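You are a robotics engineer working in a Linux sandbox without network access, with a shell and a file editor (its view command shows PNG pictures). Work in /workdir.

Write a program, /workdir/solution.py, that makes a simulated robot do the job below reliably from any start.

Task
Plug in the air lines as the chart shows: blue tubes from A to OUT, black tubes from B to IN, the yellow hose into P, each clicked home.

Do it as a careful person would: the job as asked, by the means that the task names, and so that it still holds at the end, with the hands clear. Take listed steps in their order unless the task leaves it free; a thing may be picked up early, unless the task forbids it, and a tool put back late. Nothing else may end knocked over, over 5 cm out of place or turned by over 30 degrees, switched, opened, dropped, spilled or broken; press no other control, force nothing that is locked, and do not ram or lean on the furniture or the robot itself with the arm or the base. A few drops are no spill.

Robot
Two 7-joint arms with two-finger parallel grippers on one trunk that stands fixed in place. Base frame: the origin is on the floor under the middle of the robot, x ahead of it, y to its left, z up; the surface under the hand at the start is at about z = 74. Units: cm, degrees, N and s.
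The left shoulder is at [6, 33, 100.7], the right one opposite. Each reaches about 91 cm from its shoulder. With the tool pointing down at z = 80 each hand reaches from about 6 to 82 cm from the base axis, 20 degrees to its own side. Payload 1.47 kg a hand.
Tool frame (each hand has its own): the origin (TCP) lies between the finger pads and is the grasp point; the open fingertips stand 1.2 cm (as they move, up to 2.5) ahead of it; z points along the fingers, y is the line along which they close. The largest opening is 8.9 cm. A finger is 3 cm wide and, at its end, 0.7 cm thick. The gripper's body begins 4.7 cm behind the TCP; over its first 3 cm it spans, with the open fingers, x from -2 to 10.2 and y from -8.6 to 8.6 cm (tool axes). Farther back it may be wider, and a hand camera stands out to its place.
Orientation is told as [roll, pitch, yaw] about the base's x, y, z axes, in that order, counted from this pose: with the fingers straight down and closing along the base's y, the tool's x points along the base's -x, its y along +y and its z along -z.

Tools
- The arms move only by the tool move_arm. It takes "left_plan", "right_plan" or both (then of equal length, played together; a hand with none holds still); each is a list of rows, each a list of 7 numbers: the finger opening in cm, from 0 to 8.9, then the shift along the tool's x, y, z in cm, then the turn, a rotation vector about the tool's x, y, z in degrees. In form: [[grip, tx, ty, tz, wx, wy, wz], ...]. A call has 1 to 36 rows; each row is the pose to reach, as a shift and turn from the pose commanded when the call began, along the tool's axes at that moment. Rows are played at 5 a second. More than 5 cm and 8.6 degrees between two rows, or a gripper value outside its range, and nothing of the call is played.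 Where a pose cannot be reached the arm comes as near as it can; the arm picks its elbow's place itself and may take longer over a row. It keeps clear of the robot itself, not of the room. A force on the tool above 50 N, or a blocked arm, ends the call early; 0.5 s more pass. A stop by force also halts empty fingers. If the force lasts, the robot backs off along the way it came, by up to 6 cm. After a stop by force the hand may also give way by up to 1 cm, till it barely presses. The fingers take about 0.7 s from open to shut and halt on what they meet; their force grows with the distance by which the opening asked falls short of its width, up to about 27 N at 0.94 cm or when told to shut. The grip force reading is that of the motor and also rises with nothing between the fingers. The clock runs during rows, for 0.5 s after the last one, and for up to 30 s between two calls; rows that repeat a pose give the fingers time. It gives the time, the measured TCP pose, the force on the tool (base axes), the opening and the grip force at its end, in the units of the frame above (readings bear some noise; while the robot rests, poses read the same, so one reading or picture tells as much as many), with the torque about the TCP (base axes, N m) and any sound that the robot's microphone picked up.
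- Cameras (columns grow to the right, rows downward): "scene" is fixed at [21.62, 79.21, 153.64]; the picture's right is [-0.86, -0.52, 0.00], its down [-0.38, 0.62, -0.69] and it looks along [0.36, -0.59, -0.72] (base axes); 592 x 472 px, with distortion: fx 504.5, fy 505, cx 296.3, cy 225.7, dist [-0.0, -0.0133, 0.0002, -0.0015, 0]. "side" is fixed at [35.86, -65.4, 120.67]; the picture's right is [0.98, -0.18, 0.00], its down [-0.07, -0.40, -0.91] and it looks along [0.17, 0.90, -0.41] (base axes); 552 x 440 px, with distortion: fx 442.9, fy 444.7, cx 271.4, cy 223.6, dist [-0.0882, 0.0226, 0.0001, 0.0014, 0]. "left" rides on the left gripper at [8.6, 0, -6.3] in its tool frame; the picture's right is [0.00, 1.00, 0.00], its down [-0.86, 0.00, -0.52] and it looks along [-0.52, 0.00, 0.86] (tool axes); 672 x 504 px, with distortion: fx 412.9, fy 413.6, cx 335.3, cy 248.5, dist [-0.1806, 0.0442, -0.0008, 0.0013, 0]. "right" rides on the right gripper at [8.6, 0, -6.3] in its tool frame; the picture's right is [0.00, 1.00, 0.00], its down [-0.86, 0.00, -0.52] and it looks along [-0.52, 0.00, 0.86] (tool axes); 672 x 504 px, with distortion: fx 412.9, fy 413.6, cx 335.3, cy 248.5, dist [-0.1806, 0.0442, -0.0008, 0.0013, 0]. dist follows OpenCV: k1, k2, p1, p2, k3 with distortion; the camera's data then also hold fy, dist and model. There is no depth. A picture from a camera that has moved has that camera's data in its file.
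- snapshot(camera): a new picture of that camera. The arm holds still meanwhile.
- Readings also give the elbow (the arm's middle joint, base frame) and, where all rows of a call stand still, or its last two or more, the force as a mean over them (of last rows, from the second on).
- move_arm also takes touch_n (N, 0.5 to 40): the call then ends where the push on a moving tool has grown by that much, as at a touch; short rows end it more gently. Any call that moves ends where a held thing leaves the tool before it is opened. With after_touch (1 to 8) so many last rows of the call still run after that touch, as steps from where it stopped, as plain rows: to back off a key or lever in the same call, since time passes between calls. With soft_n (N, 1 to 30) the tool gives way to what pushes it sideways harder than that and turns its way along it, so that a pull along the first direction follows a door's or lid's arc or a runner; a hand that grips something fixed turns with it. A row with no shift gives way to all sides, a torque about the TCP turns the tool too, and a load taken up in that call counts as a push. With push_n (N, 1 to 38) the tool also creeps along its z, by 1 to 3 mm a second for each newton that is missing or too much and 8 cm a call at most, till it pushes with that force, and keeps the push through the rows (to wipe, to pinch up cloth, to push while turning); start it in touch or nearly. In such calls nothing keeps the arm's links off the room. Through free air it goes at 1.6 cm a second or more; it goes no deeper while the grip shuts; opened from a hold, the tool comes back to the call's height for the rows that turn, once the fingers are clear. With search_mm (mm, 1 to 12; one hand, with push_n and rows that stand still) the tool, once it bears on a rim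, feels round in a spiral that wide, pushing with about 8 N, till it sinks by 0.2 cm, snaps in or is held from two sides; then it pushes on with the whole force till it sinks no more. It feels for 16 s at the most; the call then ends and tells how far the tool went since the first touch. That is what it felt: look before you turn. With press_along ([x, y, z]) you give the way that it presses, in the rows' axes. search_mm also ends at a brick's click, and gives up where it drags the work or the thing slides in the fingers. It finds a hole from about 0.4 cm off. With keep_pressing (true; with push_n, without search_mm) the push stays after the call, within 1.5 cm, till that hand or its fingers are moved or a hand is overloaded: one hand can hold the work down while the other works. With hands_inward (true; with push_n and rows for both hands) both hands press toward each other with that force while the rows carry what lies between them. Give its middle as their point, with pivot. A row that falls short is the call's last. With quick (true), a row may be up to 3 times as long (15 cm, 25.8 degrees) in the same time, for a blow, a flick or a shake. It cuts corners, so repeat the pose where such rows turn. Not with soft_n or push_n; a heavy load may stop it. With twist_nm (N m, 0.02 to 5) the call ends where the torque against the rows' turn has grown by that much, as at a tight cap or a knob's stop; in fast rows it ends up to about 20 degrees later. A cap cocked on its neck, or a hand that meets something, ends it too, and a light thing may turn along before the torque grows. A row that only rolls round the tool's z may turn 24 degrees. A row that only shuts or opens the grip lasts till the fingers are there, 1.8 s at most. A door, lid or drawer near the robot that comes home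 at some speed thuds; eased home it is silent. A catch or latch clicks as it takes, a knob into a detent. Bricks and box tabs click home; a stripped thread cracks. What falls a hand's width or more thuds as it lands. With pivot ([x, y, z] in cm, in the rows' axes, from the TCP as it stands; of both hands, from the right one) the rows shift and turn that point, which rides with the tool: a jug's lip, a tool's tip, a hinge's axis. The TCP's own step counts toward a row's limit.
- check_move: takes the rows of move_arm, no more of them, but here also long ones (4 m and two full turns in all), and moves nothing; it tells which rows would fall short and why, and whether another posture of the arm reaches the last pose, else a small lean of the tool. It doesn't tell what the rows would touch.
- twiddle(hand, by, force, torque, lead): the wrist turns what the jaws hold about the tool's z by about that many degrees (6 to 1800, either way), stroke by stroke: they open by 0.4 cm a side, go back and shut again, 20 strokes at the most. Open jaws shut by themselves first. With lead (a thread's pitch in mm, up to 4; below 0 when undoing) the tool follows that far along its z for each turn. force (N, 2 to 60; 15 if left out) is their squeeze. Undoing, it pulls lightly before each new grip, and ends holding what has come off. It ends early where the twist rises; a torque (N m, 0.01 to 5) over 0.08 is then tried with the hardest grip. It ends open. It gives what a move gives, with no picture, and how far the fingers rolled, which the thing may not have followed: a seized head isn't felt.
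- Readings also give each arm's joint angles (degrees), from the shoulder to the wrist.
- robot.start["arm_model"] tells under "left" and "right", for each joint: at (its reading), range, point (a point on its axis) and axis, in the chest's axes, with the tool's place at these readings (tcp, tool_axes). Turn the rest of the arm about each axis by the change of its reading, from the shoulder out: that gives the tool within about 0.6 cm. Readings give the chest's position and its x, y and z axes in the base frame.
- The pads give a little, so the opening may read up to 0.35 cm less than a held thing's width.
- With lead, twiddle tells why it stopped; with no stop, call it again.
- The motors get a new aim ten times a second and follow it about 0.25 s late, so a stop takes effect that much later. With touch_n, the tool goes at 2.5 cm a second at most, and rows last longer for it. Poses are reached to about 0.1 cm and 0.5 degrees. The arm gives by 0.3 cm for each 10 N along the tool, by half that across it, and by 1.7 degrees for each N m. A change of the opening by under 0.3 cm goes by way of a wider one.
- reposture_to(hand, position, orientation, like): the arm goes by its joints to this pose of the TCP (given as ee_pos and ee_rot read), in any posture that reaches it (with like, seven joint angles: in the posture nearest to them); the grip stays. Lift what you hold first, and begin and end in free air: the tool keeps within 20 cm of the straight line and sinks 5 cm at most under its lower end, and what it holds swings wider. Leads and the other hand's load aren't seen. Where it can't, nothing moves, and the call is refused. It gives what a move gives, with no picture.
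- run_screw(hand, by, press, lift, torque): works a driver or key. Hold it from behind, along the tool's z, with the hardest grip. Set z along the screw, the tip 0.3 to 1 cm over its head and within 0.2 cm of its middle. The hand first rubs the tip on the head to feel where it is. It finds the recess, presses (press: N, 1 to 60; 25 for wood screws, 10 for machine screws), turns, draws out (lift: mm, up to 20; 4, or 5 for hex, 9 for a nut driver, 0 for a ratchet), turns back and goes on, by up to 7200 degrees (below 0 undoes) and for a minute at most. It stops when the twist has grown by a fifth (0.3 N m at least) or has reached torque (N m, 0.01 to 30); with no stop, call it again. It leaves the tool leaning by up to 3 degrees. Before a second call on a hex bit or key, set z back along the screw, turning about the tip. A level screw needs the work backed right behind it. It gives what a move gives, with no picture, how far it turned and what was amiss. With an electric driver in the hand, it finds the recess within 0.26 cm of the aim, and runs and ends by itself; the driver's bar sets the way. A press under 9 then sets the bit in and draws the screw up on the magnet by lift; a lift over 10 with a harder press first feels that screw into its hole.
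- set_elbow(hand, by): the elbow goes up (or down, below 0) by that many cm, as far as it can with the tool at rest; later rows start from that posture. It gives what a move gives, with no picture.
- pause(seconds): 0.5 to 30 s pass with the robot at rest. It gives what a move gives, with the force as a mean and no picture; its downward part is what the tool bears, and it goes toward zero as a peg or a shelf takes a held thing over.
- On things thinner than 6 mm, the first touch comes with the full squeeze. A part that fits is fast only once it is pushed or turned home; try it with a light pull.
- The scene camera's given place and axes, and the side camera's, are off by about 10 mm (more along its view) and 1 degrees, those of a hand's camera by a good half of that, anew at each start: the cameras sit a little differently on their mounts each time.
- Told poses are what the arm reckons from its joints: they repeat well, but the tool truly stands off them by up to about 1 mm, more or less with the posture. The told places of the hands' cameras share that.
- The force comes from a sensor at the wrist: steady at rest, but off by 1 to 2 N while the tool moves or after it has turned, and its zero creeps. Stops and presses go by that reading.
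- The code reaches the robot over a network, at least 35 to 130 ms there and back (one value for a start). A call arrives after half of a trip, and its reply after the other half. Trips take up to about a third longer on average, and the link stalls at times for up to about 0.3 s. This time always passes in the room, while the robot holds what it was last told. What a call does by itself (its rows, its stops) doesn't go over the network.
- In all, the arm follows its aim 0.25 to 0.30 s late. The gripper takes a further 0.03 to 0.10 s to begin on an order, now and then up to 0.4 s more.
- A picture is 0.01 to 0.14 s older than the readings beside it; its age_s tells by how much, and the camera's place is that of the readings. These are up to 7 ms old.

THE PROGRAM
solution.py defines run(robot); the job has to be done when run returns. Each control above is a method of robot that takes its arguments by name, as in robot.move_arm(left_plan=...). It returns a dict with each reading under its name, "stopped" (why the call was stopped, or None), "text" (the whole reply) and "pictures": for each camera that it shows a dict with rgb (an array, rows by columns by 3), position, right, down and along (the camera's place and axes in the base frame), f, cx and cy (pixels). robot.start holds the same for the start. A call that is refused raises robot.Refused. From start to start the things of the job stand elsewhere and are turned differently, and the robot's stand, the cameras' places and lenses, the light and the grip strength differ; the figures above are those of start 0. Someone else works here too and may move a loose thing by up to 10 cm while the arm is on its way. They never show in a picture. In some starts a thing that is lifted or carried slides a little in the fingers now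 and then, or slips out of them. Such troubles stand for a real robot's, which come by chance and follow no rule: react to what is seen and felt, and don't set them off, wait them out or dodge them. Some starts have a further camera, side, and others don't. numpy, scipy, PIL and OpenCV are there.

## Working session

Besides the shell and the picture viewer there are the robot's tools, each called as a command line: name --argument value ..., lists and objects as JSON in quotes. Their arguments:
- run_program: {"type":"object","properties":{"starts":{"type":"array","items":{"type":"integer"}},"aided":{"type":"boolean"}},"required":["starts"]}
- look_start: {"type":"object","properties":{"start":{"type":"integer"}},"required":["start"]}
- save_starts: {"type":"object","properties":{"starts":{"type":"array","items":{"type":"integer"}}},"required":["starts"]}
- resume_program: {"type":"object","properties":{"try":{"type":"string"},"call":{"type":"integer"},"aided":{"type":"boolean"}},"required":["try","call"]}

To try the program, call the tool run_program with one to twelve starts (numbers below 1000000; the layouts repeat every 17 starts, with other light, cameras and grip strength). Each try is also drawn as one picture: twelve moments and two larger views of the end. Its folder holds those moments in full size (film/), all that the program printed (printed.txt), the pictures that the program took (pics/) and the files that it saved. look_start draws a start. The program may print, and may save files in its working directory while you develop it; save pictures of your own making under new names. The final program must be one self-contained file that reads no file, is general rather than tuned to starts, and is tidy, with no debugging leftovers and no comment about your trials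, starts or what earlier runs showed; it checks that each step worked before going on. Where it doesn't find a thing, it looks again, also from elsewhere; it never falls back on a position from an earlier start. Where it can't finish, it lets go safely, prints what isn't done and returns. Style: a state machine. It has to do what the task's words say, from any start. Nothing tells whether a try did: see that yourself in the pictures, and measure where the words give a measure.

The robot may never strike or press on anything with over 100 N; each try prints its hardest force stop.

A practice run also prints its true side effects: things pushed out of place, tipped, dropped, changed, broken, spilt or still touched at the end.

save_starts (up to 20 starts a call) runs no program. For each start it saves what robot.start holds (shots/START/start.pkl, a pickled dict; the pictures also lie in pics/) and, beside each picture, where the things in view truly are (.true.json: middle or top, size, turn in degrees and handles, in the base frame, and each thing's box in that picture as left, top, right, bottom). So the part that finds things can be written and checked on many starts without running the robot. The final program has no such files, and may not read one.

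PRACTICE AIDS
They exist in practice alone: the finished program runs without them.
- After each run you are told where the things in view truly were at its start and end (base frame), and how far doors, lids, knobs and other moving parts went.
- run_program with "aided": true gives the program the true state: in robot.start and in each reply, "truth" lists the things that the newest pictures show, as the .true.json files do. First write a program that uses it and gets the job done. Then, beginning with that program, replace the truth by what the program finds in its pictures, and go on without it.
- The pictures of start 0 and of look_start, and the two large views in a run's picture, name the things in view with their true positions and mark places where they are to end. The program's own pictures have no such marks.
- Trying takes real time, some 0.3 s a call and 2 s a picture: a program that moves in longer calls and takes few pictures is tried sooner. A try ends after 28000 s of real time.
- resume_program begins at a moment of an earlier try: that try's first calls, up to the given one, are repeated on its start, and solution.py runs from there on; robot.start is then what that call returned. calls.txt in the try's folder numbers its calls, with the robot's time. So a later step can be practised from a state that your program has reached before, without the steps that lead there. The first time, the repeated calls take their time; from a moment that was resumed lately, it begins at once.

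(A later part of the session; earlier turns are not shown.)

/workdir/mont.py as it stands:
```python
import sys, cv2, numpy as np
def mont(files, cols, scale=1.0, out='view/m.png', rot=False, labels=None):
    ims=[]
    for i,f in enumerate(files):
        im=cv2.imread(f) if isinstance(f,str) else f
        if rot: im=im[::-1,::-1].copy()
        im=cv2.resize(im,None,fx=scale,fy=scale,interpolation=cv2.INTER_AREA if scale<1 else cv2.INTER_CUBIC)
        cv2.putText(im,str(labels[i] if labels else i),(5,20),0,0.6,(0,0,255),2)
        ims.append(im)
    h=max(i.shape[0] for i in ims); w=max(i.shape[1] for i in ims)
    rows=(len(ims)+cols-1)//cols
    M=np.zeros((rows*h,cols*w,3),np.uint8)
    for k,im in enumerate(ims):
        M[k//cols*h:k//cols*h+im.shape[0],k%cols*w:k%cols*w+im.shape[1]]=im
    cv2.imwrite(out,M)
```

```bash
cd /workdir && cat src/d_plan.py src/dev.py src/dev_run.py; cat sh.py ins.py; ls runs | tail -20
```

```text
# ---------------------------------------------------------------------------------------------
# Choosing grips and places

def hand_outline():
    """Points on the narrowly opened hand, in tool axes from the grip point."""
    linkage = [(2.0, 0.0), (2.5, 1.0), (2.5, 2.5), (2.5, 4.0), (3.3, 4.7), (4.4, 5.45), (5.5, 6.2),
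               (6.5, 6.9), (6.5, 7.6), (5.9, 9.0)]
    points = [(x, side * y, up) for y, up in linkage for x in (-1.7, 0, 1.7) for side in (-1, 1)]
    points += itertools.product((-2.9, 0, 3.4), np.linspace(-5.4, 5.4, 5), (7.2, 9.0, 12.0))
    points += itertools.product((7.5, 11.0), (-2.5, 0, 2.5), (8.8, 11.0))
    return np.array(points) * [1, 1, -1] + [0, 0, AXIS_HEIGHT]


HAND_OUTLINE = hand_outline()


def clear_of_bench(pose, filled_ports, margin=0.35):
    """Whether the hand can come down along its fingers to that pose without meeting the bench."""
    boxes = np.array(BLOCKS + [(-7.0 if port in filled_ports else 0.0, y - 1.1, y + 1.1, 4.7, 6.9)
                               for port, y in PORT_Y.items()])
    outline = np.concatenate([HAND_OUTLINE - [0, 0, back] for back in np.arange(0.0, 8.0, 1.5)])
    x, y, z = (pose[:3] + outline @ tool_axes(pose).T).T[..., None]
    front, right, left, bottom, top = boxes.T
    return not ((x > front - margin) & (y > right - margin) & (y < left + margin)
                & (z > bottom - margin) & (z < top + margin)).any()


def backed_off(pose, distance):
    return np.r_[pose[:3] - distance * tool_axes(pose)[:, 2], pose[3:]]


def finger_prints(place, yaw):
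    """The middle lines of the two open fingertips on the table."""
    return np.array([place + ahead * heading(yaw) + aside * heading(yaw + 90)
                     for ahead in np.linspace(-1.5, 1.5, 7) for aside in (-1.75, 1.75)])


@dataclass(frozen=True, eq=False)
class Grip:
    """A way to hold a plug.  Only a true grip, upright and on the body, is fit for plugging in."""
    hand: Hand
    plug: Plug
    ahead: float = BODY_GRIP
    turn: float = 0.0
    roll: float = 0.0

    @property
    def true(self):
        return self.ahead == BODY_GRIP and self.turn == 0 and self.roll == 0

    def pose(self, plug=None):
        """The hand's pose with a fingertip on the table, for this plug or one that lies elsewhere."""
        plug = plug or self.plug
        place = plug.at(self.ahead)
        pose = pose_at(place, AXIS_HEIGHT, self.hand.unwrapped(place, plug.yaw + self.turn), 0.0, self.roll)
        roll = np.radians(abs(self.roll))
        return backed_off(pose, (2.0 * np.sin(roll) - AXIS_HEIGHT * (1 - np.cos(roll))) / np.cos(roll))

    def strain(self, plug=None):
        pose = self.pose(plug)
        return max(self.hand.strain(pose), self.hand.strain(backed_off(pose, HOVER_HEIGHT)))

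    def possible(self, filled_ports, plug=None):
        return self.strain(plug) < 0.95 and clear_of_bench(self.pose(plug), filled_ports)

    def room(self, survey):
        return survey.room(finger_prints(self.plug.at(self.ahead), self.plug.yaw))


def port_pose(hand, port):
    """The pose that lines a held plug up in front of the port, or None if it is out of reach."""
    home = hand.leaning((PORT_HOME, PORT_Y[port]), PORT_HEIGHT, 0.0, tilts=[0])
    return np.r_[PORT_APPROACH, home[1:]] if hand.strain(home) < 0.7 else None


def under_loop(plug, filled_ports):
    """Whether the plug lies where a finished line may hang over it."""
    spans = [sorted(PORT_Y[port] for port in line.ports) for line in LINES
             if len(line.ports) == 2 and filled_ports.issuperset(line.ports)]
    return plug.neck[0] > -21.0 and any(low - 3.0 < plug.neck[1] < high + 3.0 for low, high in spans)


def free_spot(survey, plug, wish, allowed):
    """Where to lay a plug: near the wished-for neck and yaw, with room for the fingers."""
    options = []
    for offset in itertools.product(np.arange(-12.0, 12.1, 1.5), repeat=2):
        spot = replace(plug, neck=wish[:2] + offset, yaw=wish[2])
        if TABLE_FRONT + 5 < spot.neck[0] and abs(spot.neck[1]) < TABLE_SIDE - 8:
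            room = survey.room([spot.at(ahead) for ahead in (-1.0, 1.0, 3.0)])
            options.append((np.linalg.norm(offset) - 5.0 * min(room, 4.5), spot))
    return next((spot for _, spot in sorted(options, key=lambda option: option[0]) if allowed(spot)), None)


def hanging_pose(hand, landing, port):
    """The pose from which the free end of a held tube comes down on the landing place."""
    towards = np.degrees(np.arctan2(PORT_Y[port] - landing[1], PORT_APPROACH - landing[0]))
    yaw = max(towards, hand.bearing(landing) - 15.0, 0.0)
    return hand.leaning(landing + [LANDING_SKID, 0.0] + HANG_OFFSET * heading(yaw), HANG_HEIGHT, yaw)


def landing_place(survey, hand, line):
    """Where the free end should come down while the held end goes to the line's first port."""
    first, last = line.ports
    anchor = np.array([PORT_APPROACH, PORT_Y[first]])
    side = np.sign(PORT_Y[last] - PORT_Y[first])
    options = []
    for distance, angle in itertools.product((29.0, 32.0, 35.0), range(45, 76, 5)):
        way = heading(180.0 - side * angle)
        landing = anchor + distance * way
        inside = landing[0] - TABLE_FRONT
        if inside < 9.0:
            continue
        room = survey.room([landing - 1.0 * way, landing - 4.0 * way])
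        twin = min([np.linalg.norm(plug.neck - landing) for plug in survey.of_colour(line.colour)] + [10.0])
        strain = max(hand.strain(hanging_pose(hand, landing, first)), 0.65)
        options.append((min(room, 7.0) + 0.2 * twin + 0.15 * distance + 0.3 * min(inside, 14.0)
                        - 0.04 * angle - 15.0 * strain, landing))
    return max(options, key=lambda option: option[0])[1]


# ---- development wrapper: logs every call
import pickle as _pk, time as _tm
class _Log:
    def __init__(s,robot):
        s.r=robot; s.start=robot.start; s.Refused=robot.Refused; s.n=0; s.f=open('log.pkl','wb'); s.t=_tm.time(); s.meta={}; s.last=robot.start
    def __getattr__(s,name):
        def call(**kw):
            rep=getattr(s.r,name)(**kw); s.n+=1
            if name=='snapshot':
                _pk.dump((s.n,kw['camera'],{**s.last,**rep},dict(s.meta)),s.f); s.f.flush()
                T=[(t['name'][:3],t['centre'],int((t['yaw']+270)%360-180),t['tilt']) for t in rep.get('truth',[]) if 'plug' in t['name']]
                s.say(f"  #{s.n} snap {kw['camera']}",T)
            else:
                for h in ('left','right'):
                    if h+'_plan' in kw or kw.get('hand')==h:
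                        if name=='check_move': s.say(f'  #{s.n} check',h,rep['text'][:300]); continue
                        s.last={k:rep[k] for k in rep if k!='truth'}
                        s.say(f"  #{s.n} t={rep['time_s']} real={_tm.time()-s.t:.0f} {h[0]} n={len(kw.get(h+'_plan',[]))}",rep[h+'_ee_pos'],rep[h+'_ee_rot'],'F',rep.get(h+'_mean force',rep[h+'_force']),'w',rep[h+'_gripper_width'],rep[h+'_finger_force'],'q',[round(a) for a in rep[h+'_joint angles']],(rep['stopped'] or '')[:150],{k:rep[k] for k in rep if k not in s.start and 'mean' not in k and 'allow' not in k and k!='truth'} or '')
            return rep
        return call
    def say(s,*a):
        with open('dev.txt','a') as f: print(*a,file=f)

def run(robot):
    log=_Log(robot); job=Job(log)
    def wrapstate(name):
        f=getattr(job,name)
        def g():
            log.say('==',name.upper(),sorted(job.filled)); 
            try: r=f()
            except Exception as e:
                log.say('!!',repr(e)); raise
            o=job.left.frame.origin
            if name=='calibrate':
                log.meta=dict(origin=o,yaw=job.left.frame.yaw,errors={h.side:h.camera_error for h in job.hands})
                log.say('bench',o.round(2),round(job.left.frame.yaw,2),[np.r_[h.camera_error[:3],np.degrees(h.camera_error[3:])].round(2) for h in job.hands])
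                if DEV_INSPECT:
                    for h in (job.left,job.right):
                        job.use(h).face_ports(17.0,27.0,8.0,32.0); log.say('empty',h.side,sorted(empty_ports(h.view())))
            P=lambda p:(p.colour,p.at(1.95).round(1).tolist(),round(p.yaw),round(p.score,2))
            if name=='survey' and job.table and r==State.CHOOSE: log.say('seen',[P(p) for p in job.table.plugs])
            if name in('choose','pick') and r not in (State.SURVEY,State.FINISH) and job.grip:
                k=job.grip; log.say('grip',k.hand.side,P(k.plug),k.ahead,k.turn,k.roll,'room',round(k.room(job.table),2),'strain',round(k.strain(),2),'->',job.port if job.spot is None else P(job.spot),'depth',round(job.grip_depth,2))
            if name=='lay_out': log.say('landing',job.free_ends[job.line].round(1))
            if name in('lay_out','carry') and DEV_PICS: job.hand.picture()
            return r
        setattr(job,name,g)
    for s in State:
        if s is not State.DONE: wrapstate(s.name.lower())
    job.run()
DEV_PICS=True
DEV_INSPECT=True
import sys,re,glob,ast
# condensed view of a dev.txt: python3 sh.py RUN [from] [to] [-t]
args=[a for a in sys.argv[1:] if not a.startswith('-')]
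f=sorted(glob.glob(f'runs/{args[0]}*/dev.txt'),key=len)[0]
lo=int(args[1]) if len(args)>1 else 0; hi=int(args[2]) if len(args)>2 else 10**9
n=0; last=None; O=None
for l in open(f):
    l=l.rstrip()
    m=re.match(r'\s+#(\d+) ',l)
    if m: n=int(m.group(1))
    if l.startswith('bench'): O=[float(v) for v in l.split('[')[1].split(']')[0].split()]
    if not lo<=n<=hi: continue
    if ' snap ' in l and m:
        T=ast.literal_eval(l[l.index('['):])
        if '-t' in sys.argv and O:
            S=[f"{t[0]}({t[1][0]-O[0]:.0f},{t[1][1]-O[1]:.0f},{t[1][2]-74:.1f}|{t[2]},{t[3]})" for t in T]
            d=[s for s in S if not last or s not in last]
            print(l[:l.index('[')],' '.join(d)); last=S
        continue
    if m and '-m' not in sys.argv:
        if 'thud' in l: print('  thud at',n)
        continue
    if m: l=re.sub(r'real=\d+ ','',l); l=re.sub(r'; the commanded pose[^{]*','',l); l=re.sub(r'stopped in row \d+ \(\w+ hand\): ','',l); print(l[:230]); continue
    if l.startswith('=='): print(l.split('[')[0],'#',n,end=' ' if '-m' not in sys.argv and '-t' not in sys.argv else '\n'); continue
    print(l)
import glob,re,ast,sys,numpy as np
for run in sorted(glob.glob(f'runs/{sys.argv[1]}')):
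    L=open(run+'/dev.txt').read().split('\n'); O=None; held=None; port=''
    for i,l in enumerate(L):
        if l.startswith('bench'): O=np.array([float(v) for v in l.split('[')[1].split(']')[0].split()])
        if l.startswith('grip'): port=l.split('->')[1].split('depth')[0].strip(); dep=l.split('depth')[1]
        if ' snap ' in l and '[' in l:
            T=ast.literal_eval(l[l.index('['):]); h=[t for t in T if 82<t[1][2]<87]
            if h and last is not None: held=(np.round(np.array(h[0][1])-last,2).tolist(),h[0][2],h[0][3],lastrot)
        m=re.match(r'\s+#(\d+) t=([\d.]+) real=\d+ (\w) n=\d+ (\[.*?\]) (\[.*?\]) F (\[.*?\])',l)
        if m:
            pos=np.array(ast.literal_eval(m.group(4))); t=float(m.group(2))
            if 'first touch' in l or 'snap\'' in l:
                w=re.search(r'first touch\': (\[.*?\])',l); nx=re.search(r' F (\[.*?\])',L[i+1])
                print(run[5:],m.group(1),f'{port:11}','CLICK' if "'snap" in l else '-----',f'x={pos[0]-O[0]:.2f} dyz={pos[1]-last[1]:.2f},{pos[2]-last[2]:.2f} rot',m.group(5),'went',w and w.group(1),f'dt={t-lt:.1f}','pull',nx and nx.group(1).split(',')[0][1:],'held',held and held[:3])
            last=pos; lastrot=m.group(5); lt=t
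013_start6
013_start8
013_start9
014_start6
015_start5
016_start14
017_start5
018_start14
019_start6
020_start5
021_start14
022_start6
023_start12
023_start13
023_start15
023_start16
023_start2
023_start3
023_start6
023_start7
```

run_program --starts '[12,29,46,21,25,27]' --aided true

```text
start 12: the program ran to its end; ended at 573 s after 290 calls; force stops 0; side effects: air black tube1b on the floor; picture: runs/024_start12/film.png
truly, at the start (base frame, cm): blue air tube middle [29.0, 13.2, 74.4]; blue air plug middle [33.2, -8.7, 74.7], turned -169.0 degrees; blue air plug middle [24.8, 35.2, 74.7], turned 11.0 degrees; black air tube middle [39.3, 29.3, 74.4]; black air plug middle [37.5, 7.0, 74.7], turned 176.0 degrees; black air plug middle [40.7, 51.6, 74.7], turned -4.0 degrees; blue air tube middle [47.9, 19.6, 74.4]; blue air plug middle [42.1, -1.9, 74.7], turned 167.0 degrees; blue air plug middle [52.3, 41.4, 74.7], turned -9.0 degrees; black air tube middle [46.5, 28.1, 74.5]; black air plug middle [49.9, 6.2, 74.8], turned -166.0 degrees; black air plug middle [45.9, 50.5, 74.7], turned -3.0 degrees; yellow air hose middle [41.7, -21.6, 74.8]; yellow air plug middle [52.2, -14.2, 74.8], turned -97.0 degrees
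truly, at the end (base frame, cm): blue air tube middle [42.4, 0.6, 77.3]; blue air plug middle [53.8, -6.0, 79.8], turned -90.0 degrees; blue air plug middle [53.8, 5.2, 79.8], turned -90.0 degrees; black air tube middle [44.4, -3.7, 78.6]; black air plug middle [53.8, -18.0, 79.8], turned -90.0 degrees; black air plug middle [53.8, 10.0, 79.8], turned -90.0 degrees; blue air tube middle [44.1, 33.8, 78.3]; blue air plug middle [53.9, 48.0, 79.8], turned -90.0 degrees; blue air plug middle [53.9, 20.0, 79.8], turned -90.0 degrees; black air tube middle [30.5, 91.2, 17.1]; black air plug middle [35.9, 102.7, 10.8], turned 148.0 degrees; black air plug middle [26.0, 81.2, 2.4], turned 24.0 degrees; yellow air hose middle [35.7, -28.0, 74.8]; yellow air plug middle [27.8, -11.5, 74.8], turned -16.0 degrees; white bottle middle [51.7, -85.5, 85.0], turned -61.0 degrees; white bottle middle [51.4, -90.7, 85.0], turned -90.0 degrees
No black plug can be taken for port 1B.
Not plugged in: pusher IN, 1B, P.

start 29: the program ran to its end; ended at 639 s after 315 calls; force stops 0; side effects: none; picture: runs/024_start29/film.png
truly, at the start (base frame, cm): blue air tube middle [29.0, 13.2, 74.4]; blue air plug middle [33.2, -8.7, 74.7], turned -169.0 degrees; blue air plug middle [24.8, 35.2, 74.7], turned 11.0 degrees; black air tube middle [39.3, 29.3, 74.4]; black air plug middle [37.5, 7.0, 74.7], turned 176.0 degrees; black air plug middle [40.7, 51.6, 74.7], turned -4.0 degrees; blue air tube middle [47.9, 19.6, 74.4]; blue air plug middle [42.1, -1.9, 74.7], turned 167.0 degrees; blue air plug middle [52.3, 41.4, 74.7], turned -9.0 degrees; black air tube middle [46.5, 28.1, 74.5]; black air plug middle [49.9, 6.2, 74.8], turned -166.0 degrees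; black air plug middle [45.9, 50.5, 74.7], turned -3.0 degrees; yellow air hose middle [41.7, -21.6, 74.8]; yellow air plug middle [52.2, -14.2, 74.8], turned -97.0 degrees
truly, at the end (base frame, cm): blue air tube middle [42.6, 0.7, 76.9]; blue air plug middle [53.8, -6.0, 79.8], turned -90.0 degrees; blue air plug middle [53.8, 5.2, 79.8], turned -91.0 degrees; black air tube middle [45.0, -3.1, 78.3]; black air plug middle [53.8, -18.0, 79.8], turned -90.0 degrees; black air plug middle [53.8, 10.0, 79.8], turned -90.0 degrees; blue air tube middle [44.6, 33.8, 78.0]; blue air plug middle [53.9, 20.0, 79.8], turned -91.0 degrees; blue air plug middle [53.9, 48.0, 79.8], turned -90.0 degrees; black air tube middle [42.3, 29.6, 77.8]; black air plug middle [53.9, 36.0, 79.8], turned -90.0 degrees; black air plug middle [53.9, 24.8, 79.8], turned -90.0 degrees; yellow air hose middle [46.9, -7.0, 77.8]; yellow air plug middle [53.8, 14.9, 79.8], turned -86.0 degrees; white bottle middle [51.7, -85.5, 85.0], turned -61.0 degrees; white bottle middle [51.4, -90.7, 85.0], turned -90.0 degrees
All air lines are plugged in.

start 46: the program ran to its end; ended at 590 s after 298 calls; force stops 0; side effects: air black tube1b on the floor; picture: runs/024_start46/film.png
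truly, at the start (base frame, cm): blue air tube middle [29.0, 13.2, 74.4]; blue air plug middle [33.2, -8.7, 74.7], turned -169.0 degrees; blue air plug middle [24.8, 35.2, 74.7], turned 11.0 degrees; black air tube middle [39.3, 29.3, 74.4]; black air plug middle [37.5, 7.0, 74.7], turned 176.0 degrees; black air plug middle [40.7, 51.6, 74.7], turned -4.0 degrees; blue air tube middle [47.9, 19.6, 74.4]; blue air plug middle [42.1, -1.9, 74.7], turned 167.0 degrees; blue air plug middle [52.3, 41.4, 74.7], turned -9.0 degrees; black air tube middle [46.5, 28.1, 74.5]; black air plug middle [49.9, 6.2, 74.8], turned -166.0 degrees; black air plug middle [45.9, 50.5, 74.7], turned -3.0 degrees; yellow air hose middle [41.7, -21.6, 74.8]; yellow air plug middle [52.2, -14.2, 74.8], turned -97.0 degrees; air line chart middle [77.5, 13.5, 91.6], turned -88.0 degrees
truly, at the end (base frame, cm): blue air tube middle [42.4, 0.6, 77.4]; blue air plug middle [53.8, -6.0, 79.8], turned -90.0 degrees; blue air plug middle [53.8, 5.2, 79.8], turned -90.0 degrees; black air tube middle [44.3, -3.7, 78.7]; black air plug middle [53.8, -18.0, 79.8], turned -90.0 degrees; black air plug middle [53.8, 10.0, 79.8], turned -89.0 degrees; blue air tube middle [44.1, 33.8, 78.3]; blue air plug middle [53.9, 48.0, 79.8], turned -89.0 degrees; blue air plug middle [53.8, 20.0, 79.8], turned -90.0 degrees; black air tube middle [29.4, 91.8, 17.1]; black air plug middle [35.7, 102.5, 10.5], turned 148.0 degrees; black air plug middle [24.4, 82.4, 2.4], turned 15.0 degrees; yellow air hose middle [35.7, -28.4, 74.8]; yellow air plug middle [27.4, -12.1, 74.8], turned -15.0 degrees; white bottle middle [51.4, -95.9, 85.0], turned -112.0 degrees
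No black plug can be taken for port 1B.
Not plugged in: pusher IN, 1B, P.

start 21: the program ran to its end; ended at 653 s after 317 calls; force stops 0; side effects: none; picture: runs/024_start21/film.png
truly, at the start (base frame, cm): blue air tube middle [43.0, 31.3, 74.6]; blue air plug middle [45.4, 9.1, 74.7], turned -174.0 degrees; blue air plug middle [41.9, 53.5, 74.7], turned -1.0 degrees; black air tube middle [42.2, 18.9, 74.4]; black air plug middle [39.4, -3.3, 74.7], turned 176.0 degrees; black air plug middle [47.7, 40.4, 74.7], turned -22.0 degrees; blue air tube middle [55.9, 30.0, 74.6]; blue air plug middle [50.9, 8.4, 74.7], turned 171.0 degrees; blue air plug middle [61.9, 51.6, 74.7], turned -17.0 degrees; black air tube middle [53.7, 17.7, 74.4]; black air plug middle [49.5, -3.3, 74.7], turned 152.0 degrees; black air plug middle [46.2, 36.7, 75.5], turned 39.0 degrees; yellow air hose middle [50.6, -23.3, 74.8]; yellow air plug middle [59.4, -15.0, 74.8], turned -90.0 degrees
truly, at the end (base frame, cm): blue air tube middle [52.6, 0.6, 76.8]; blue air plug middle [63.8, -6.0, 79.8], turned -90.0 degrees; blue air plug middle [63.8, 5.2, 79.7], turned -91.0 degrees; black air tube middle [52.2, 31.0, 77.8]; black air plug middle [63.9, 36.0, 79.8], turned -90.0 degrees; black air plug middle [63.9, 24.8, 79.8], turned -90.0 degrees; blue air tube middle [54.6, 33.8, 78.2]; blue air plug middle [63.9, 20.0, 79.8], turned -91.0 degrees; blue air plug middle [63.9, 47.9, 79.8], turned -89.0 degrees; black air tube middle [54.9, -3.3, 78.1]; black air plug middle [63.8, -18.0, 79.8], turned -91.0 degrees; black air plug middle [63.8, 10.0, 79.8], turned -90.0 degrees; yellow air hose middle [56.8, -7.0, 77.6]; yellow air plug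 middle [63.8, 14.8, 79.8], turned -86.0 degrees; white bottle middle [61.7, -85.5, 85.0], turned -61.0 degrees
All air lines are plugged in.

start 25: the program ran to its end; ended at 667 s after 316 calls; force stops 0; side effects: none; picture: runs/024_start25/film.png
truly, at the start (base frame, cm): blue air tube middle [36.3, 26.4, 74.4]; blue air plug middle [36.7, 4.1, 74.7], turned -179.0 degrees; blue air plug middle [36.0, 48.8, 74.7], turned 1.0 degrees; black air tube middle [41.9, 23.5, 74.4]; black air plug middle [42.9, 1.1, 74.7], turned -177.0 degrees; black air plug middle [40.6, 45.8, 74.7], turned 3.0 degrees; blue air tube middle [58.8, 36.7, 74.4]; blue air plug middle [58.4, 14.4, 74.7], turned 180.0 degrees; blue air plug middle [58.7, 59.1, 74.7], turned 0.0 degrees; black air tube middle [51.5, 21.6, 74.4]; black air plug middle [52.9, -0.7, 74.7], turned -176.0 degrees; black air plug middle [50.0, 43.9, 74.7], turned 4.0 degrees; yellow air hose middle [46.1, -18.4, 74.8]; yellow air plug middle [55.7, -10.5, 74.8], turned -90.0 degrees
truly, at the end (base frame, cm): blue air tube middle [47.6, 5.5, 76.9]; blue air plug middle [58.8, -1.0, 79.8], turned -90.0 degrees; blue air plug middle [58.8, 10.2, 79.8], turned -90.0 degrees; black air tube middle [50.0, 1.9, 78.2]; black air plug middle [58.8, -13.0, 79.8], turned -90.0 degrees; black air plug middle [58.8, 15.0, 79.8], turned -90.0 degrees; blue air tube middle [49.3, 38.8, 77.8]; blue air plug middle [58.9, 53.0, 79.8], turned -90.0 degrees; blue air plug middle [58.9, 25.0, 79.8], turned -91.0 degrees; black air tube middle [47.3, 34.7, 77.7]; black air plug middle [58.9, 41.0, 79.8], turned -91.0 degrees; black air plug middle [58.8, 29.8, 79.7], turned -91.0 degrees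; yellow air hose middle [51.9, -2.0, 77.7]; yellow air plug middle [58.8, 19.9, 79.8], turned -86.0 degrees; white bottle middle [56.7, -80.5, 85.0], turned -61.0 degrees; white bottle middle [56.4, -85.7, 85.0], turned -90.0 degrees
All air lines are plugged in.

start 27: the program ran to its end; ended at 583 s after 293 calls; force stops 0; side effects: none; picture: runs/024_start27/film.png
truly, at the start (base frame, cm): blue air tube middle [41.5, 24.3, 74.4]; blue air plug middle [42.5, 2.2, 74.7], turned 177.0 degrees; blue air plug middle [39.6, 46.5, 74.7], turned 2.0 degrees; black air tube middle [42.1, 31.9, 74.6]; black air plug middle [36.6, 10.6, 74.7], turned 157.0 degrees; black air plug middle [42.0, 54.0, 74.7], turned 8.0 degrees; blue air tube middle [52.5, 26.1, 74.4]; blue air plug middle [48.9, 4.1, 74.7], turned 171.0 degrees; blue air plug middle [55.0, 48.4, 74.7], turned -4.0 degrees; black air tube middle [56.8, 43.1, 74.4]; black air plug middle [58.8, 20.9, 74.7], turned -175.0 degrees; black air plug middle [54.7, 65.4, 74.7], turned 5.0 degrees; yellow air hose middle [44.6, -12.9, 74.8]; yellow air plug middle [52.0, -3.5, 74.8], turned -89.0 degrees; air line chart middle [82.3, 18.5, 91.6], turned -92.0 degrees
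truly, at the end (base frame, cm): blue air tube middle [47.6, 10.8, 76.9]; blue air plug middle [58.8, 4.0, 79.8], turned -90.0 degrees; blue air plug middle [58.8, 15.2, 79.8], turned -90.0 degrees; black air tube middle [49.7, 6.8, 78.1]; black air plug middle [58.8, -8.0, 79.8], turned 90.0 degrees; black air plug middle [58.8, 20.0, 79.8], turned 90.0 degrees; blue air tube middle [49.2, 43.8, 77.9]; blue air plug middle [58.9, 58.0, 79.8], turned -90.0 degrees; blue air plug middle [58.9, 30.0, 79.8], turned -91.0 degrees; black air tube middle [47.3, 39.8, 77.8]; black air plug middle [58.9, 46.0, 79.8], turned -91.0 degrees; black air plug middle [58.9, 34.8, 79.8], turned -90.0 degrees; yellow air hose middle [51.9, 3.0, 77.8]; yellow air plug middle [58.8, 24.9, 79.8], turned -86.0 degrees; white bottle middle [56.7, -75.5, 85.0], turned -61.0 degrees; white bottle middle [56.4, -85.9, 85.0], turned -112.0 degrees
All air lines are plugged in.
```

```bash
cd /workdir && python3 sh.py 024_start12 -t | cut -c1-420
```

```text
== FIND_BENCH  # 0
== CALIBRATE  # 1
bench [54.91 14.97 74.12] -0.12 [array([ 0.07, -0.32, -1.06, -0.03,  0.39,  0.59]), array([-0.17,  0.08,  1.19, -0.48, -0.3 , -0.33])]
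  #23 snap left  blu(-22,-24,0.7|-79,90) blu(-30,20,0.7|101,90) bla(-17,-8,0.7|-94,90) bla(-14,37,0.7|86,90) blu(-13,-17,0.7|-103,90) blu(-3,26,0.7|81,90) bla(-5,-9,0.8|-76,87) bla(-9,36,0.7|87,90) yel(-3,-29,0.8|-7,90)
empty left ['1A', '1B', '2B', 'P', 'pusher IN', 'pusher OUT']
  #26 snap right  
empty right ['2A', '2B', 'P', 'lifter IN', 'lifter OUT']
== SURVEY  # 26
  #30 snap left  
  #32 snap left  
  #34 snap left  
seen [('black', [-17.5, -7.9], -94, 0.81), ('blue', [-12.9, -16.9], -104, 0.81), ('blue', [-21.8, -23.7], -80, 0.79), ('black', [-5.2, -8.9], -78, 0.77), ('blue', [-2.8, 26.2], 82, 0.75), ('black', [-9.2, 35.3], 87, 0.68), ('yellow', [-2.9, -29.3], -6, 0.66), ('black', [-14.1, 36.3], 84, 0.65), ('blue', [-30.2, 20.0], 100, 0.61)]
== CHOOSE  # 34
grip left ('yellow', [-2.9, -29.3], -6, 0.66) 1.05 0 0 room 1.03 strain 0.06 -> ('yellow', [-27.4, -27.4], 55, 0.66) depth 0.0
== PICK  # 34
  #36 snap left  
grip left ('yellow', [-2.9, -29.3], -6, 0.66) 1.05 0 0 room 1.03 strain 0.06 -> ('yellow', [-27.4, -27.4], 55, 0.66) depth -0.14
== PUT_DOWN  # 40
== SURVEY  # 44
  #46 snap left  yel(-27,-26,0.8|74,90)
  #48 snap left  
  #51 snap left  
seen [('blue', [-13.0, -16.9], -105, 0.81), ('black', [-5.1, -8.9], -80, 0.8), ('black', [-17.5, -7.9], -94, 0.79), ('blue', [-21.9, -23.7], -80, 0.78), ('yellow', [-27.2, -26.6], 75, 0.77), ('blue', [-2.8, 26.1], 82, 0.76), ('black', [-14.4, 36.7], 86, 0.66), ('blue', [-30.2, 20.1], 100, 0.66), ('black', [-9.0, 35.1], 84, 0.61)]
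== CHOOSE  # 51
grip left ('black', [-14.4, 36.7], 86, 0.66) 1.05 0 0 room 1.15 strain 0.0 -> ('black', [-12.0, 48.0], 90, 0.66) depth -0.14
== PICK  # 51
  #53 snap left  
grip left ('black', [-14.4, 36.7], 86, 0.66) 1.05 0 0 room 1.15 strain 0.0 -> ('black', [-12.0, 48.0], 90, 0.66) depth -0.04
== PUT_DOWN  # 57
== SURVEY  # 61
  #64 snap left  bla(-16,3,0.7|-96,90) bla(-12,48,0.7|89,90)
  #66 snap left  
  #69 snap left  
seen [('blue', [-13.0, -16.8], -102, 0.8), ('yellow', [-27.2, -26.6], 74, 0.8), ('blue', [-21.8, -23.8], -80, 0.78), ('black', [-5.2, -8.9], -78, 0.78), ('blue', [-2.9, 26.1], 84, 0.76), ('black', [-12.1, 47.7], 90, 0.66), ('black', [-16.3, 3.4], -96, 0.65), ('black', [-9.1, 35.1], 84, 0.65), ('blue', [-30.2, 20.2], 100, 0.65)]
== CHOOSE  # 69
grip left ('black', [-9.1, 35.1], 84, 0.65) 1.05 0 0 room 1.15 strain 0.0 -> ('black', [-18.0, 48.0], 90, 0.65) depth -0.04
== PICK  # 69
  #71 snap left  
grip left ('black', [-9.1, 35.1], 84, 0.65) 1.05 0 0 room 1.15 strain 0.0 -> ('black', [-18.0, 48.0], 90, 0.65) depth -0.04
== PUT_DOWN  # 75
== SURVEY  # 79
  #82 snap left  blu(-13,-11,0.7|-92,90) blu(-1,31,0.7|63,90) bla(-9,5,0.8|-74,86) bla(-18,48,0.7|93,90)
  #84 snap left  
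  #87 snap left  
seen [('blue', [-1.5, 31.3], 62, 0.8), ('yellow', [-27.2, -26.6], 75, 0.78), ('black', [-9.3, 4.4], -80, 0.78), ('blue', [-21.9, -23.7], -80, 0.77), ('blue', [-12.8, -11.3], -90, 0.73), ('black', [-12.1, 47.8], 90, 0.66), ('black', [-16.3, 3.3], -99, 0.66), ('blue', [-30.2, 20.1], 100, 0.64), ('black', [-18.1, 48.2], 92, 0.5)]
== CHOOSE  # 87
grip left ('blue', [-30.2, 20.1], 100, 0.64) 1.05 0.0 0.0 room 1.15 strain 0.0 -> 2A depth -0.04
== PICK  # 87
  #89 snap left  
grip left ('blue', [-30.2, 20.1], 100, 0.64) 1.05 0.0 0.0 room 1.15 strain 0.0 -> 2A depth -0.08
== LAY_OUT  # 93
landing [-21.5 -40.1]
  #97 snap left  blu(-19,-42,0.7|-79,90) blu(-5,-10,9.9|0,90)
== INSERT  # 97
== SURVEY  # 104
  #109 snap right  blu(-18,-42,0.7|-80,90) blu(-1,-10,5.8|1,89)
seen [('blue', [-18.5, -42.1], -80, 0.8)]
== CHOOSE  # 109
grip right ('blue', [-18.5, -42.1], -80, 0.8) 1.05 0.0 0.0 room 1.15 strain 0.0 -> lifter OUT depth -0.08
== PICK  # 109
  #111 snap right  
grip right ('blue', [-18.5, -42.1], -80, 0.8) 1.05 0.0 0.0 room 1.15 strain 0.0 -> lifter OUT depth -0.08
== CARRY  # 115
  #117 snap right  blu(-4,-21,10.0|-1,91) blu(-1,-10,5.8|0,90)
== INSERT  # 117
== SURVEY  # 124
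  #129 snap left  blu(-1,-21,5.8|0,90)
  #131 snap left  
  #134 snap left  
seen [('yellow', [-27.2, -26.7], 74, 0.79), ('blue', [-1.5, 31.2], 62, 0.79), ('black', [-9.3, 4.5], -80, 0.77), ('blue', [-12.9, -11.3], -90, 0.77), ('black', [-16.3, 3.4], -96, 0.73), ('black', [-12.1, 47.7], 90, 0.67), ('black', [-18.2, 48.2], 93, 0.46)]
== CHOOSE  # 134
grip left ('blue', [-1.5, 31.2], 62, 0.79) 1.05 0 -24 room 1.11 strain 0.03 -> ('blue', [-7.1, 31.2], 62, 0.79) depth -0.08
== PICK  # 134
  #136 snap left  
grip left ('blue', [-1.5, 31.2], 62, 0.79) 1.05 0 -24 room 1.11 strain 0.03 -> ('blue', [-7.1, 31.2], 62, 0.79) depth 0.63
== PUT_DOWN  # 140
== SURVEY  # 144
  #146 snap left  blu(-13,-12,0.7|-95,90) blu(-8,32,0.7|75,90) bla(-9,5,0.8|-73,86) bla(-18,48,0.7|94,90)
  #148 snap left  
  #151 snap left  
seen [('black', [-9.2, 4.7], -78, 0.78), ('yellow', [-27.2, -26.6], 75, 0.76), ('blue', [-12.8, -12.1], -94, 0.76), ('blue', [-7.7, 32.1], 75, 0.71), ('black', [-12.1, 47.7], 90, 0.66), ('black', [-16.3, 3.4], -96, 0.63), ('black', [-18.2, 48.2], 96, 0.52)]
== CHOOSE  # 151
grip left ('blue', [-7.7, 32.1], 75, 0.71) 1.05 0.0 0.0 room 1.1 strain 0.0 -> 1A depth 0.63
== PICK  # 151
  #153 snap left  
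grip left ('blue', [-7.7, 32.1], 75, 0.71) 1.05 0.0 0.0 room 1.1 strain 0.0 -> 1A depth -0.05
== LAY_OUT  # 157
landing [-26.5  31.8]
  #161 snap left  bla(-12,48,0.7|88,90) blu(-25,31,0.8|75,92) blu(-4,5,10.1|-1,92) bla(-11,15,0.8|-67,86) bla(-20,58,0.7|92,90)
== INSERT  # 161
== SURVEY  # 168
  #171 snap left  blu(-25,32,0.7|86,90) blu(-1,5,5.8|0,90)
  #174 snap left  
  #176 snap left  
  #179 snap left  
seen [('yellow', [-27.2, -26.6], 74, 0.78), ('black', [-11.4, 14.5], -72, 0.78), ('blue', [-25.3, 31.8], 86, 0.72), ('black', [-12.0, 47.8], 87, 0.65), ('black', [-20.0, 57.8], 96, 0.33)]
== CHOOSE  # 179
grip left ('blue', [-25.3, 31.8], 86, 0.72) 1.05 0.0 0.0 room 1.15 strain 0.0 -> pusher OUT depth -0.05
== PICK  # 179
  #181 snap left  
grip left ('blue', [-25.3, 31.8], 86, 0.72) 1.05 0.0 0.0 room 1.15 strain 0.0 -> pusher OUT depth -0.05
== CARRY  # 185
  #187 snap left  blu(-4,33,10.0|0,90)
== INSERT  # 187
== SURVEY  # 194
  #197 snap left  blu(-1,33,5.8|0,90)
  #199 snap left  
  #201 snap left  
seen [('yellow', [-27.2, -26.6], 76, 0.78), ('black', [-11.4, 14.5], -70, 0.7), ('black', [-16.3, 3.3], -94, 0.64), ('black', [-12.2, 47.7], 88, 0.64)]
== CHOOSE  # 201
grip left ('black', [-12.2, 47.7], 88, 0.64) 1.05 0.0 0.0 room 1.14 strain 0.0 -> 2B depth -0.05
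== PICK  # 201
  #203 snap left  
grip left ('black', [-12.2, 47.7], 88, 0.64) 1.05 0.0 0.0 room 1.14 strain 0.0 -> 2B depth -0.06
== LAY_OUT  # 207
  thud at 208
landing [-21.5 -35.3]
  #211 snap left  bla(-21,-35,0.7|-73,90) bla(-5,-5,9.9|1,90) bla(-19,88,-63.2|-122,22) bla(-29,66,-71.6|114,18)
== INSERT  # 211
== SURVEY  # 218
  #222 snap right  bla(-20,-35,0.7|-75,90) bla(-1,-5,5.8|0,90)
seen [('black', [-20.5, -35.3], -75, 0.79), ('yellow', [-27.3, -26.3], 75, 0.75)]
== CHOOSE  # 222
grip right ('black', [-20.5, -35.3], -75, 0.79) 1.05 0.0 0.0 room 1.15 strain 0.0 -> lifter IN depth -0.06
== PICK  # 222
  #224 snap right  
grip right ('black', [-20.5, -35.3], -75, 0.79) 1.05 0.0 0.0 room 1.15 strain 0.0 -> lifter IN depth -0.08
== CARRY  # 228
  #230 snap right  bla(-4,-33,9.9|0,90)
== INSERT  # 230
== SURVEY  # 237
  #242 snap left  bla(-1,-33,5.8|0,90)
  #244 snap left  
  #246 snap left  
seen [('yellow', [-27.3, -26.6], 75, 0.77)]
== CHOOSE  # 246
== SURVEY  # 246
  #248 snap left  
  #250 snap left  
  #252 snap left  
  #255 snap left  
  #257 snap left  
  #260 snap left  
seen [('yellow', [-27.2, -26.6], 75, 0.79)]
== CHOOSE  # 260
== SURVEY  # 260
  #262 snap left  
  #264 snap left  
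  #266 snap left  
  #269 snap left  
  #271 snap left  
  #274 snap left  
seen [('yellow', [-27.1, -26.6], 74, 0.75)]
== CHOOSE  # 274
== SURVEY  # 274
  #276 snap left  
  #278 snap left  
  #280 snap left  
  #283 snap left  
  #286 snap left  
  #288 snap left  
seen [('yellow', [-27.3, -26.6], 75, 0.77)]
== CHOOSE  # 288
== FINISH  # 288
```

View /workdir/runs/024_start12/film.png

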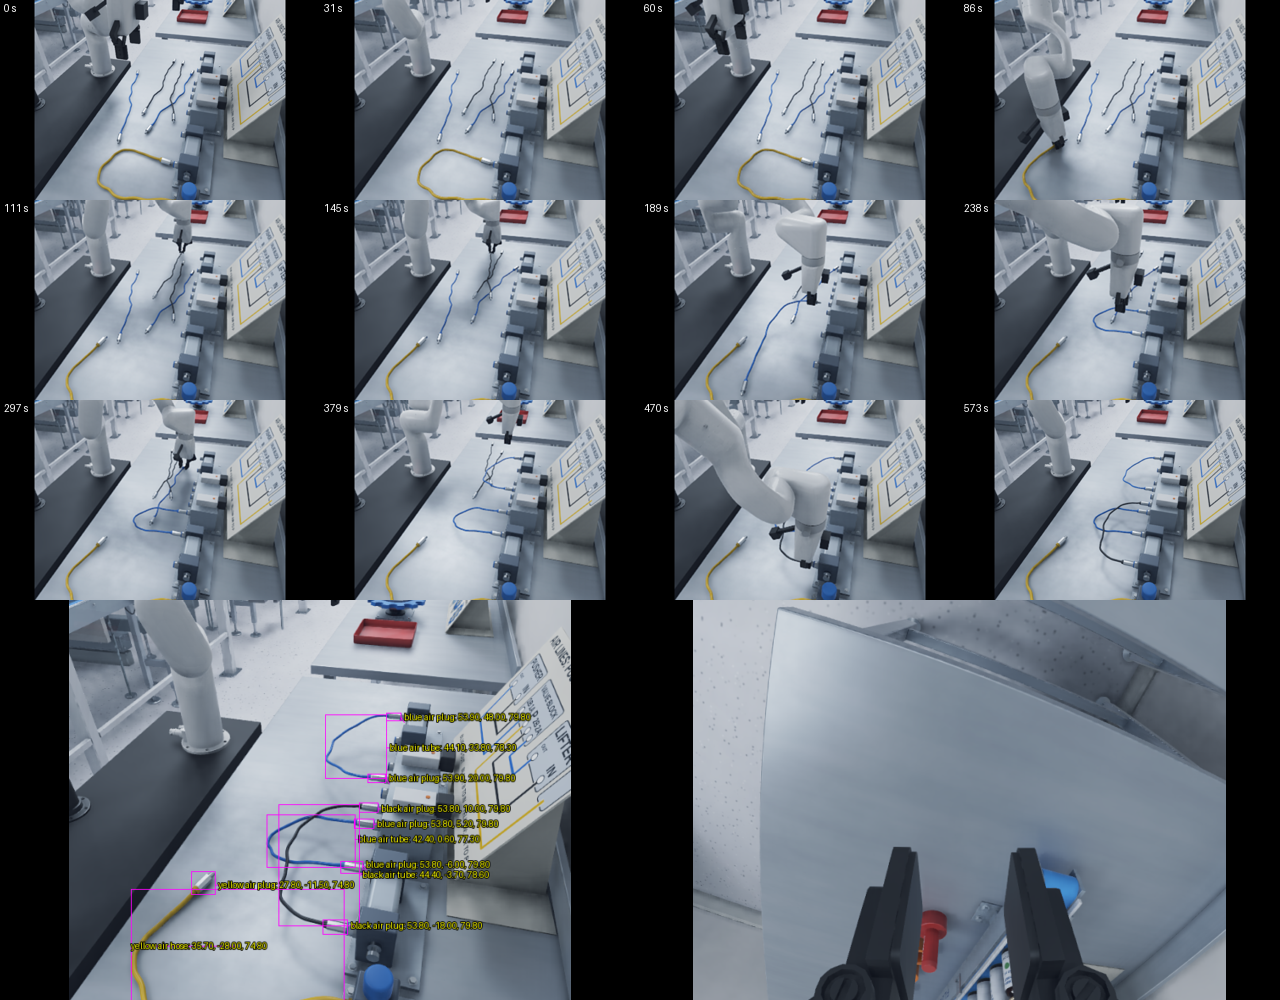

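```bash
cd /workdir && cat lg.py && python3 lg.py 024_start12 "n in (32,34,84,87,148,151,171,176,179,199,201,203)" 3 0.8
```

```text
import pickle,glob,numpy as np,cv2,sys
from mont import mont
def load(run):
    f=open(sorted(glob.glob(f'runs/{run}*/log.pkl'),key=len)[0],'rb'); out=[]
    while True:
        try: out.append(pickle.load(f))
        except Exception: return out
def img(e):
    im=e[2]['pictures'][e[1]]['rgb'][...,::-1]
    return (im[::-1,::-1] if e[1] in('left','right') else im).copy()
if __name__=='__main__':
    L=load(sys.argv[1]); sel=[e for e in L if eval(sys.argv[2],{'n':e[0],'c':e[1]})]
    mont([img(e) for e in sel],int(sys.argv[3]),float(sys.argv[4]),'view/a.png',labels=[e[0] for e in sel])
```

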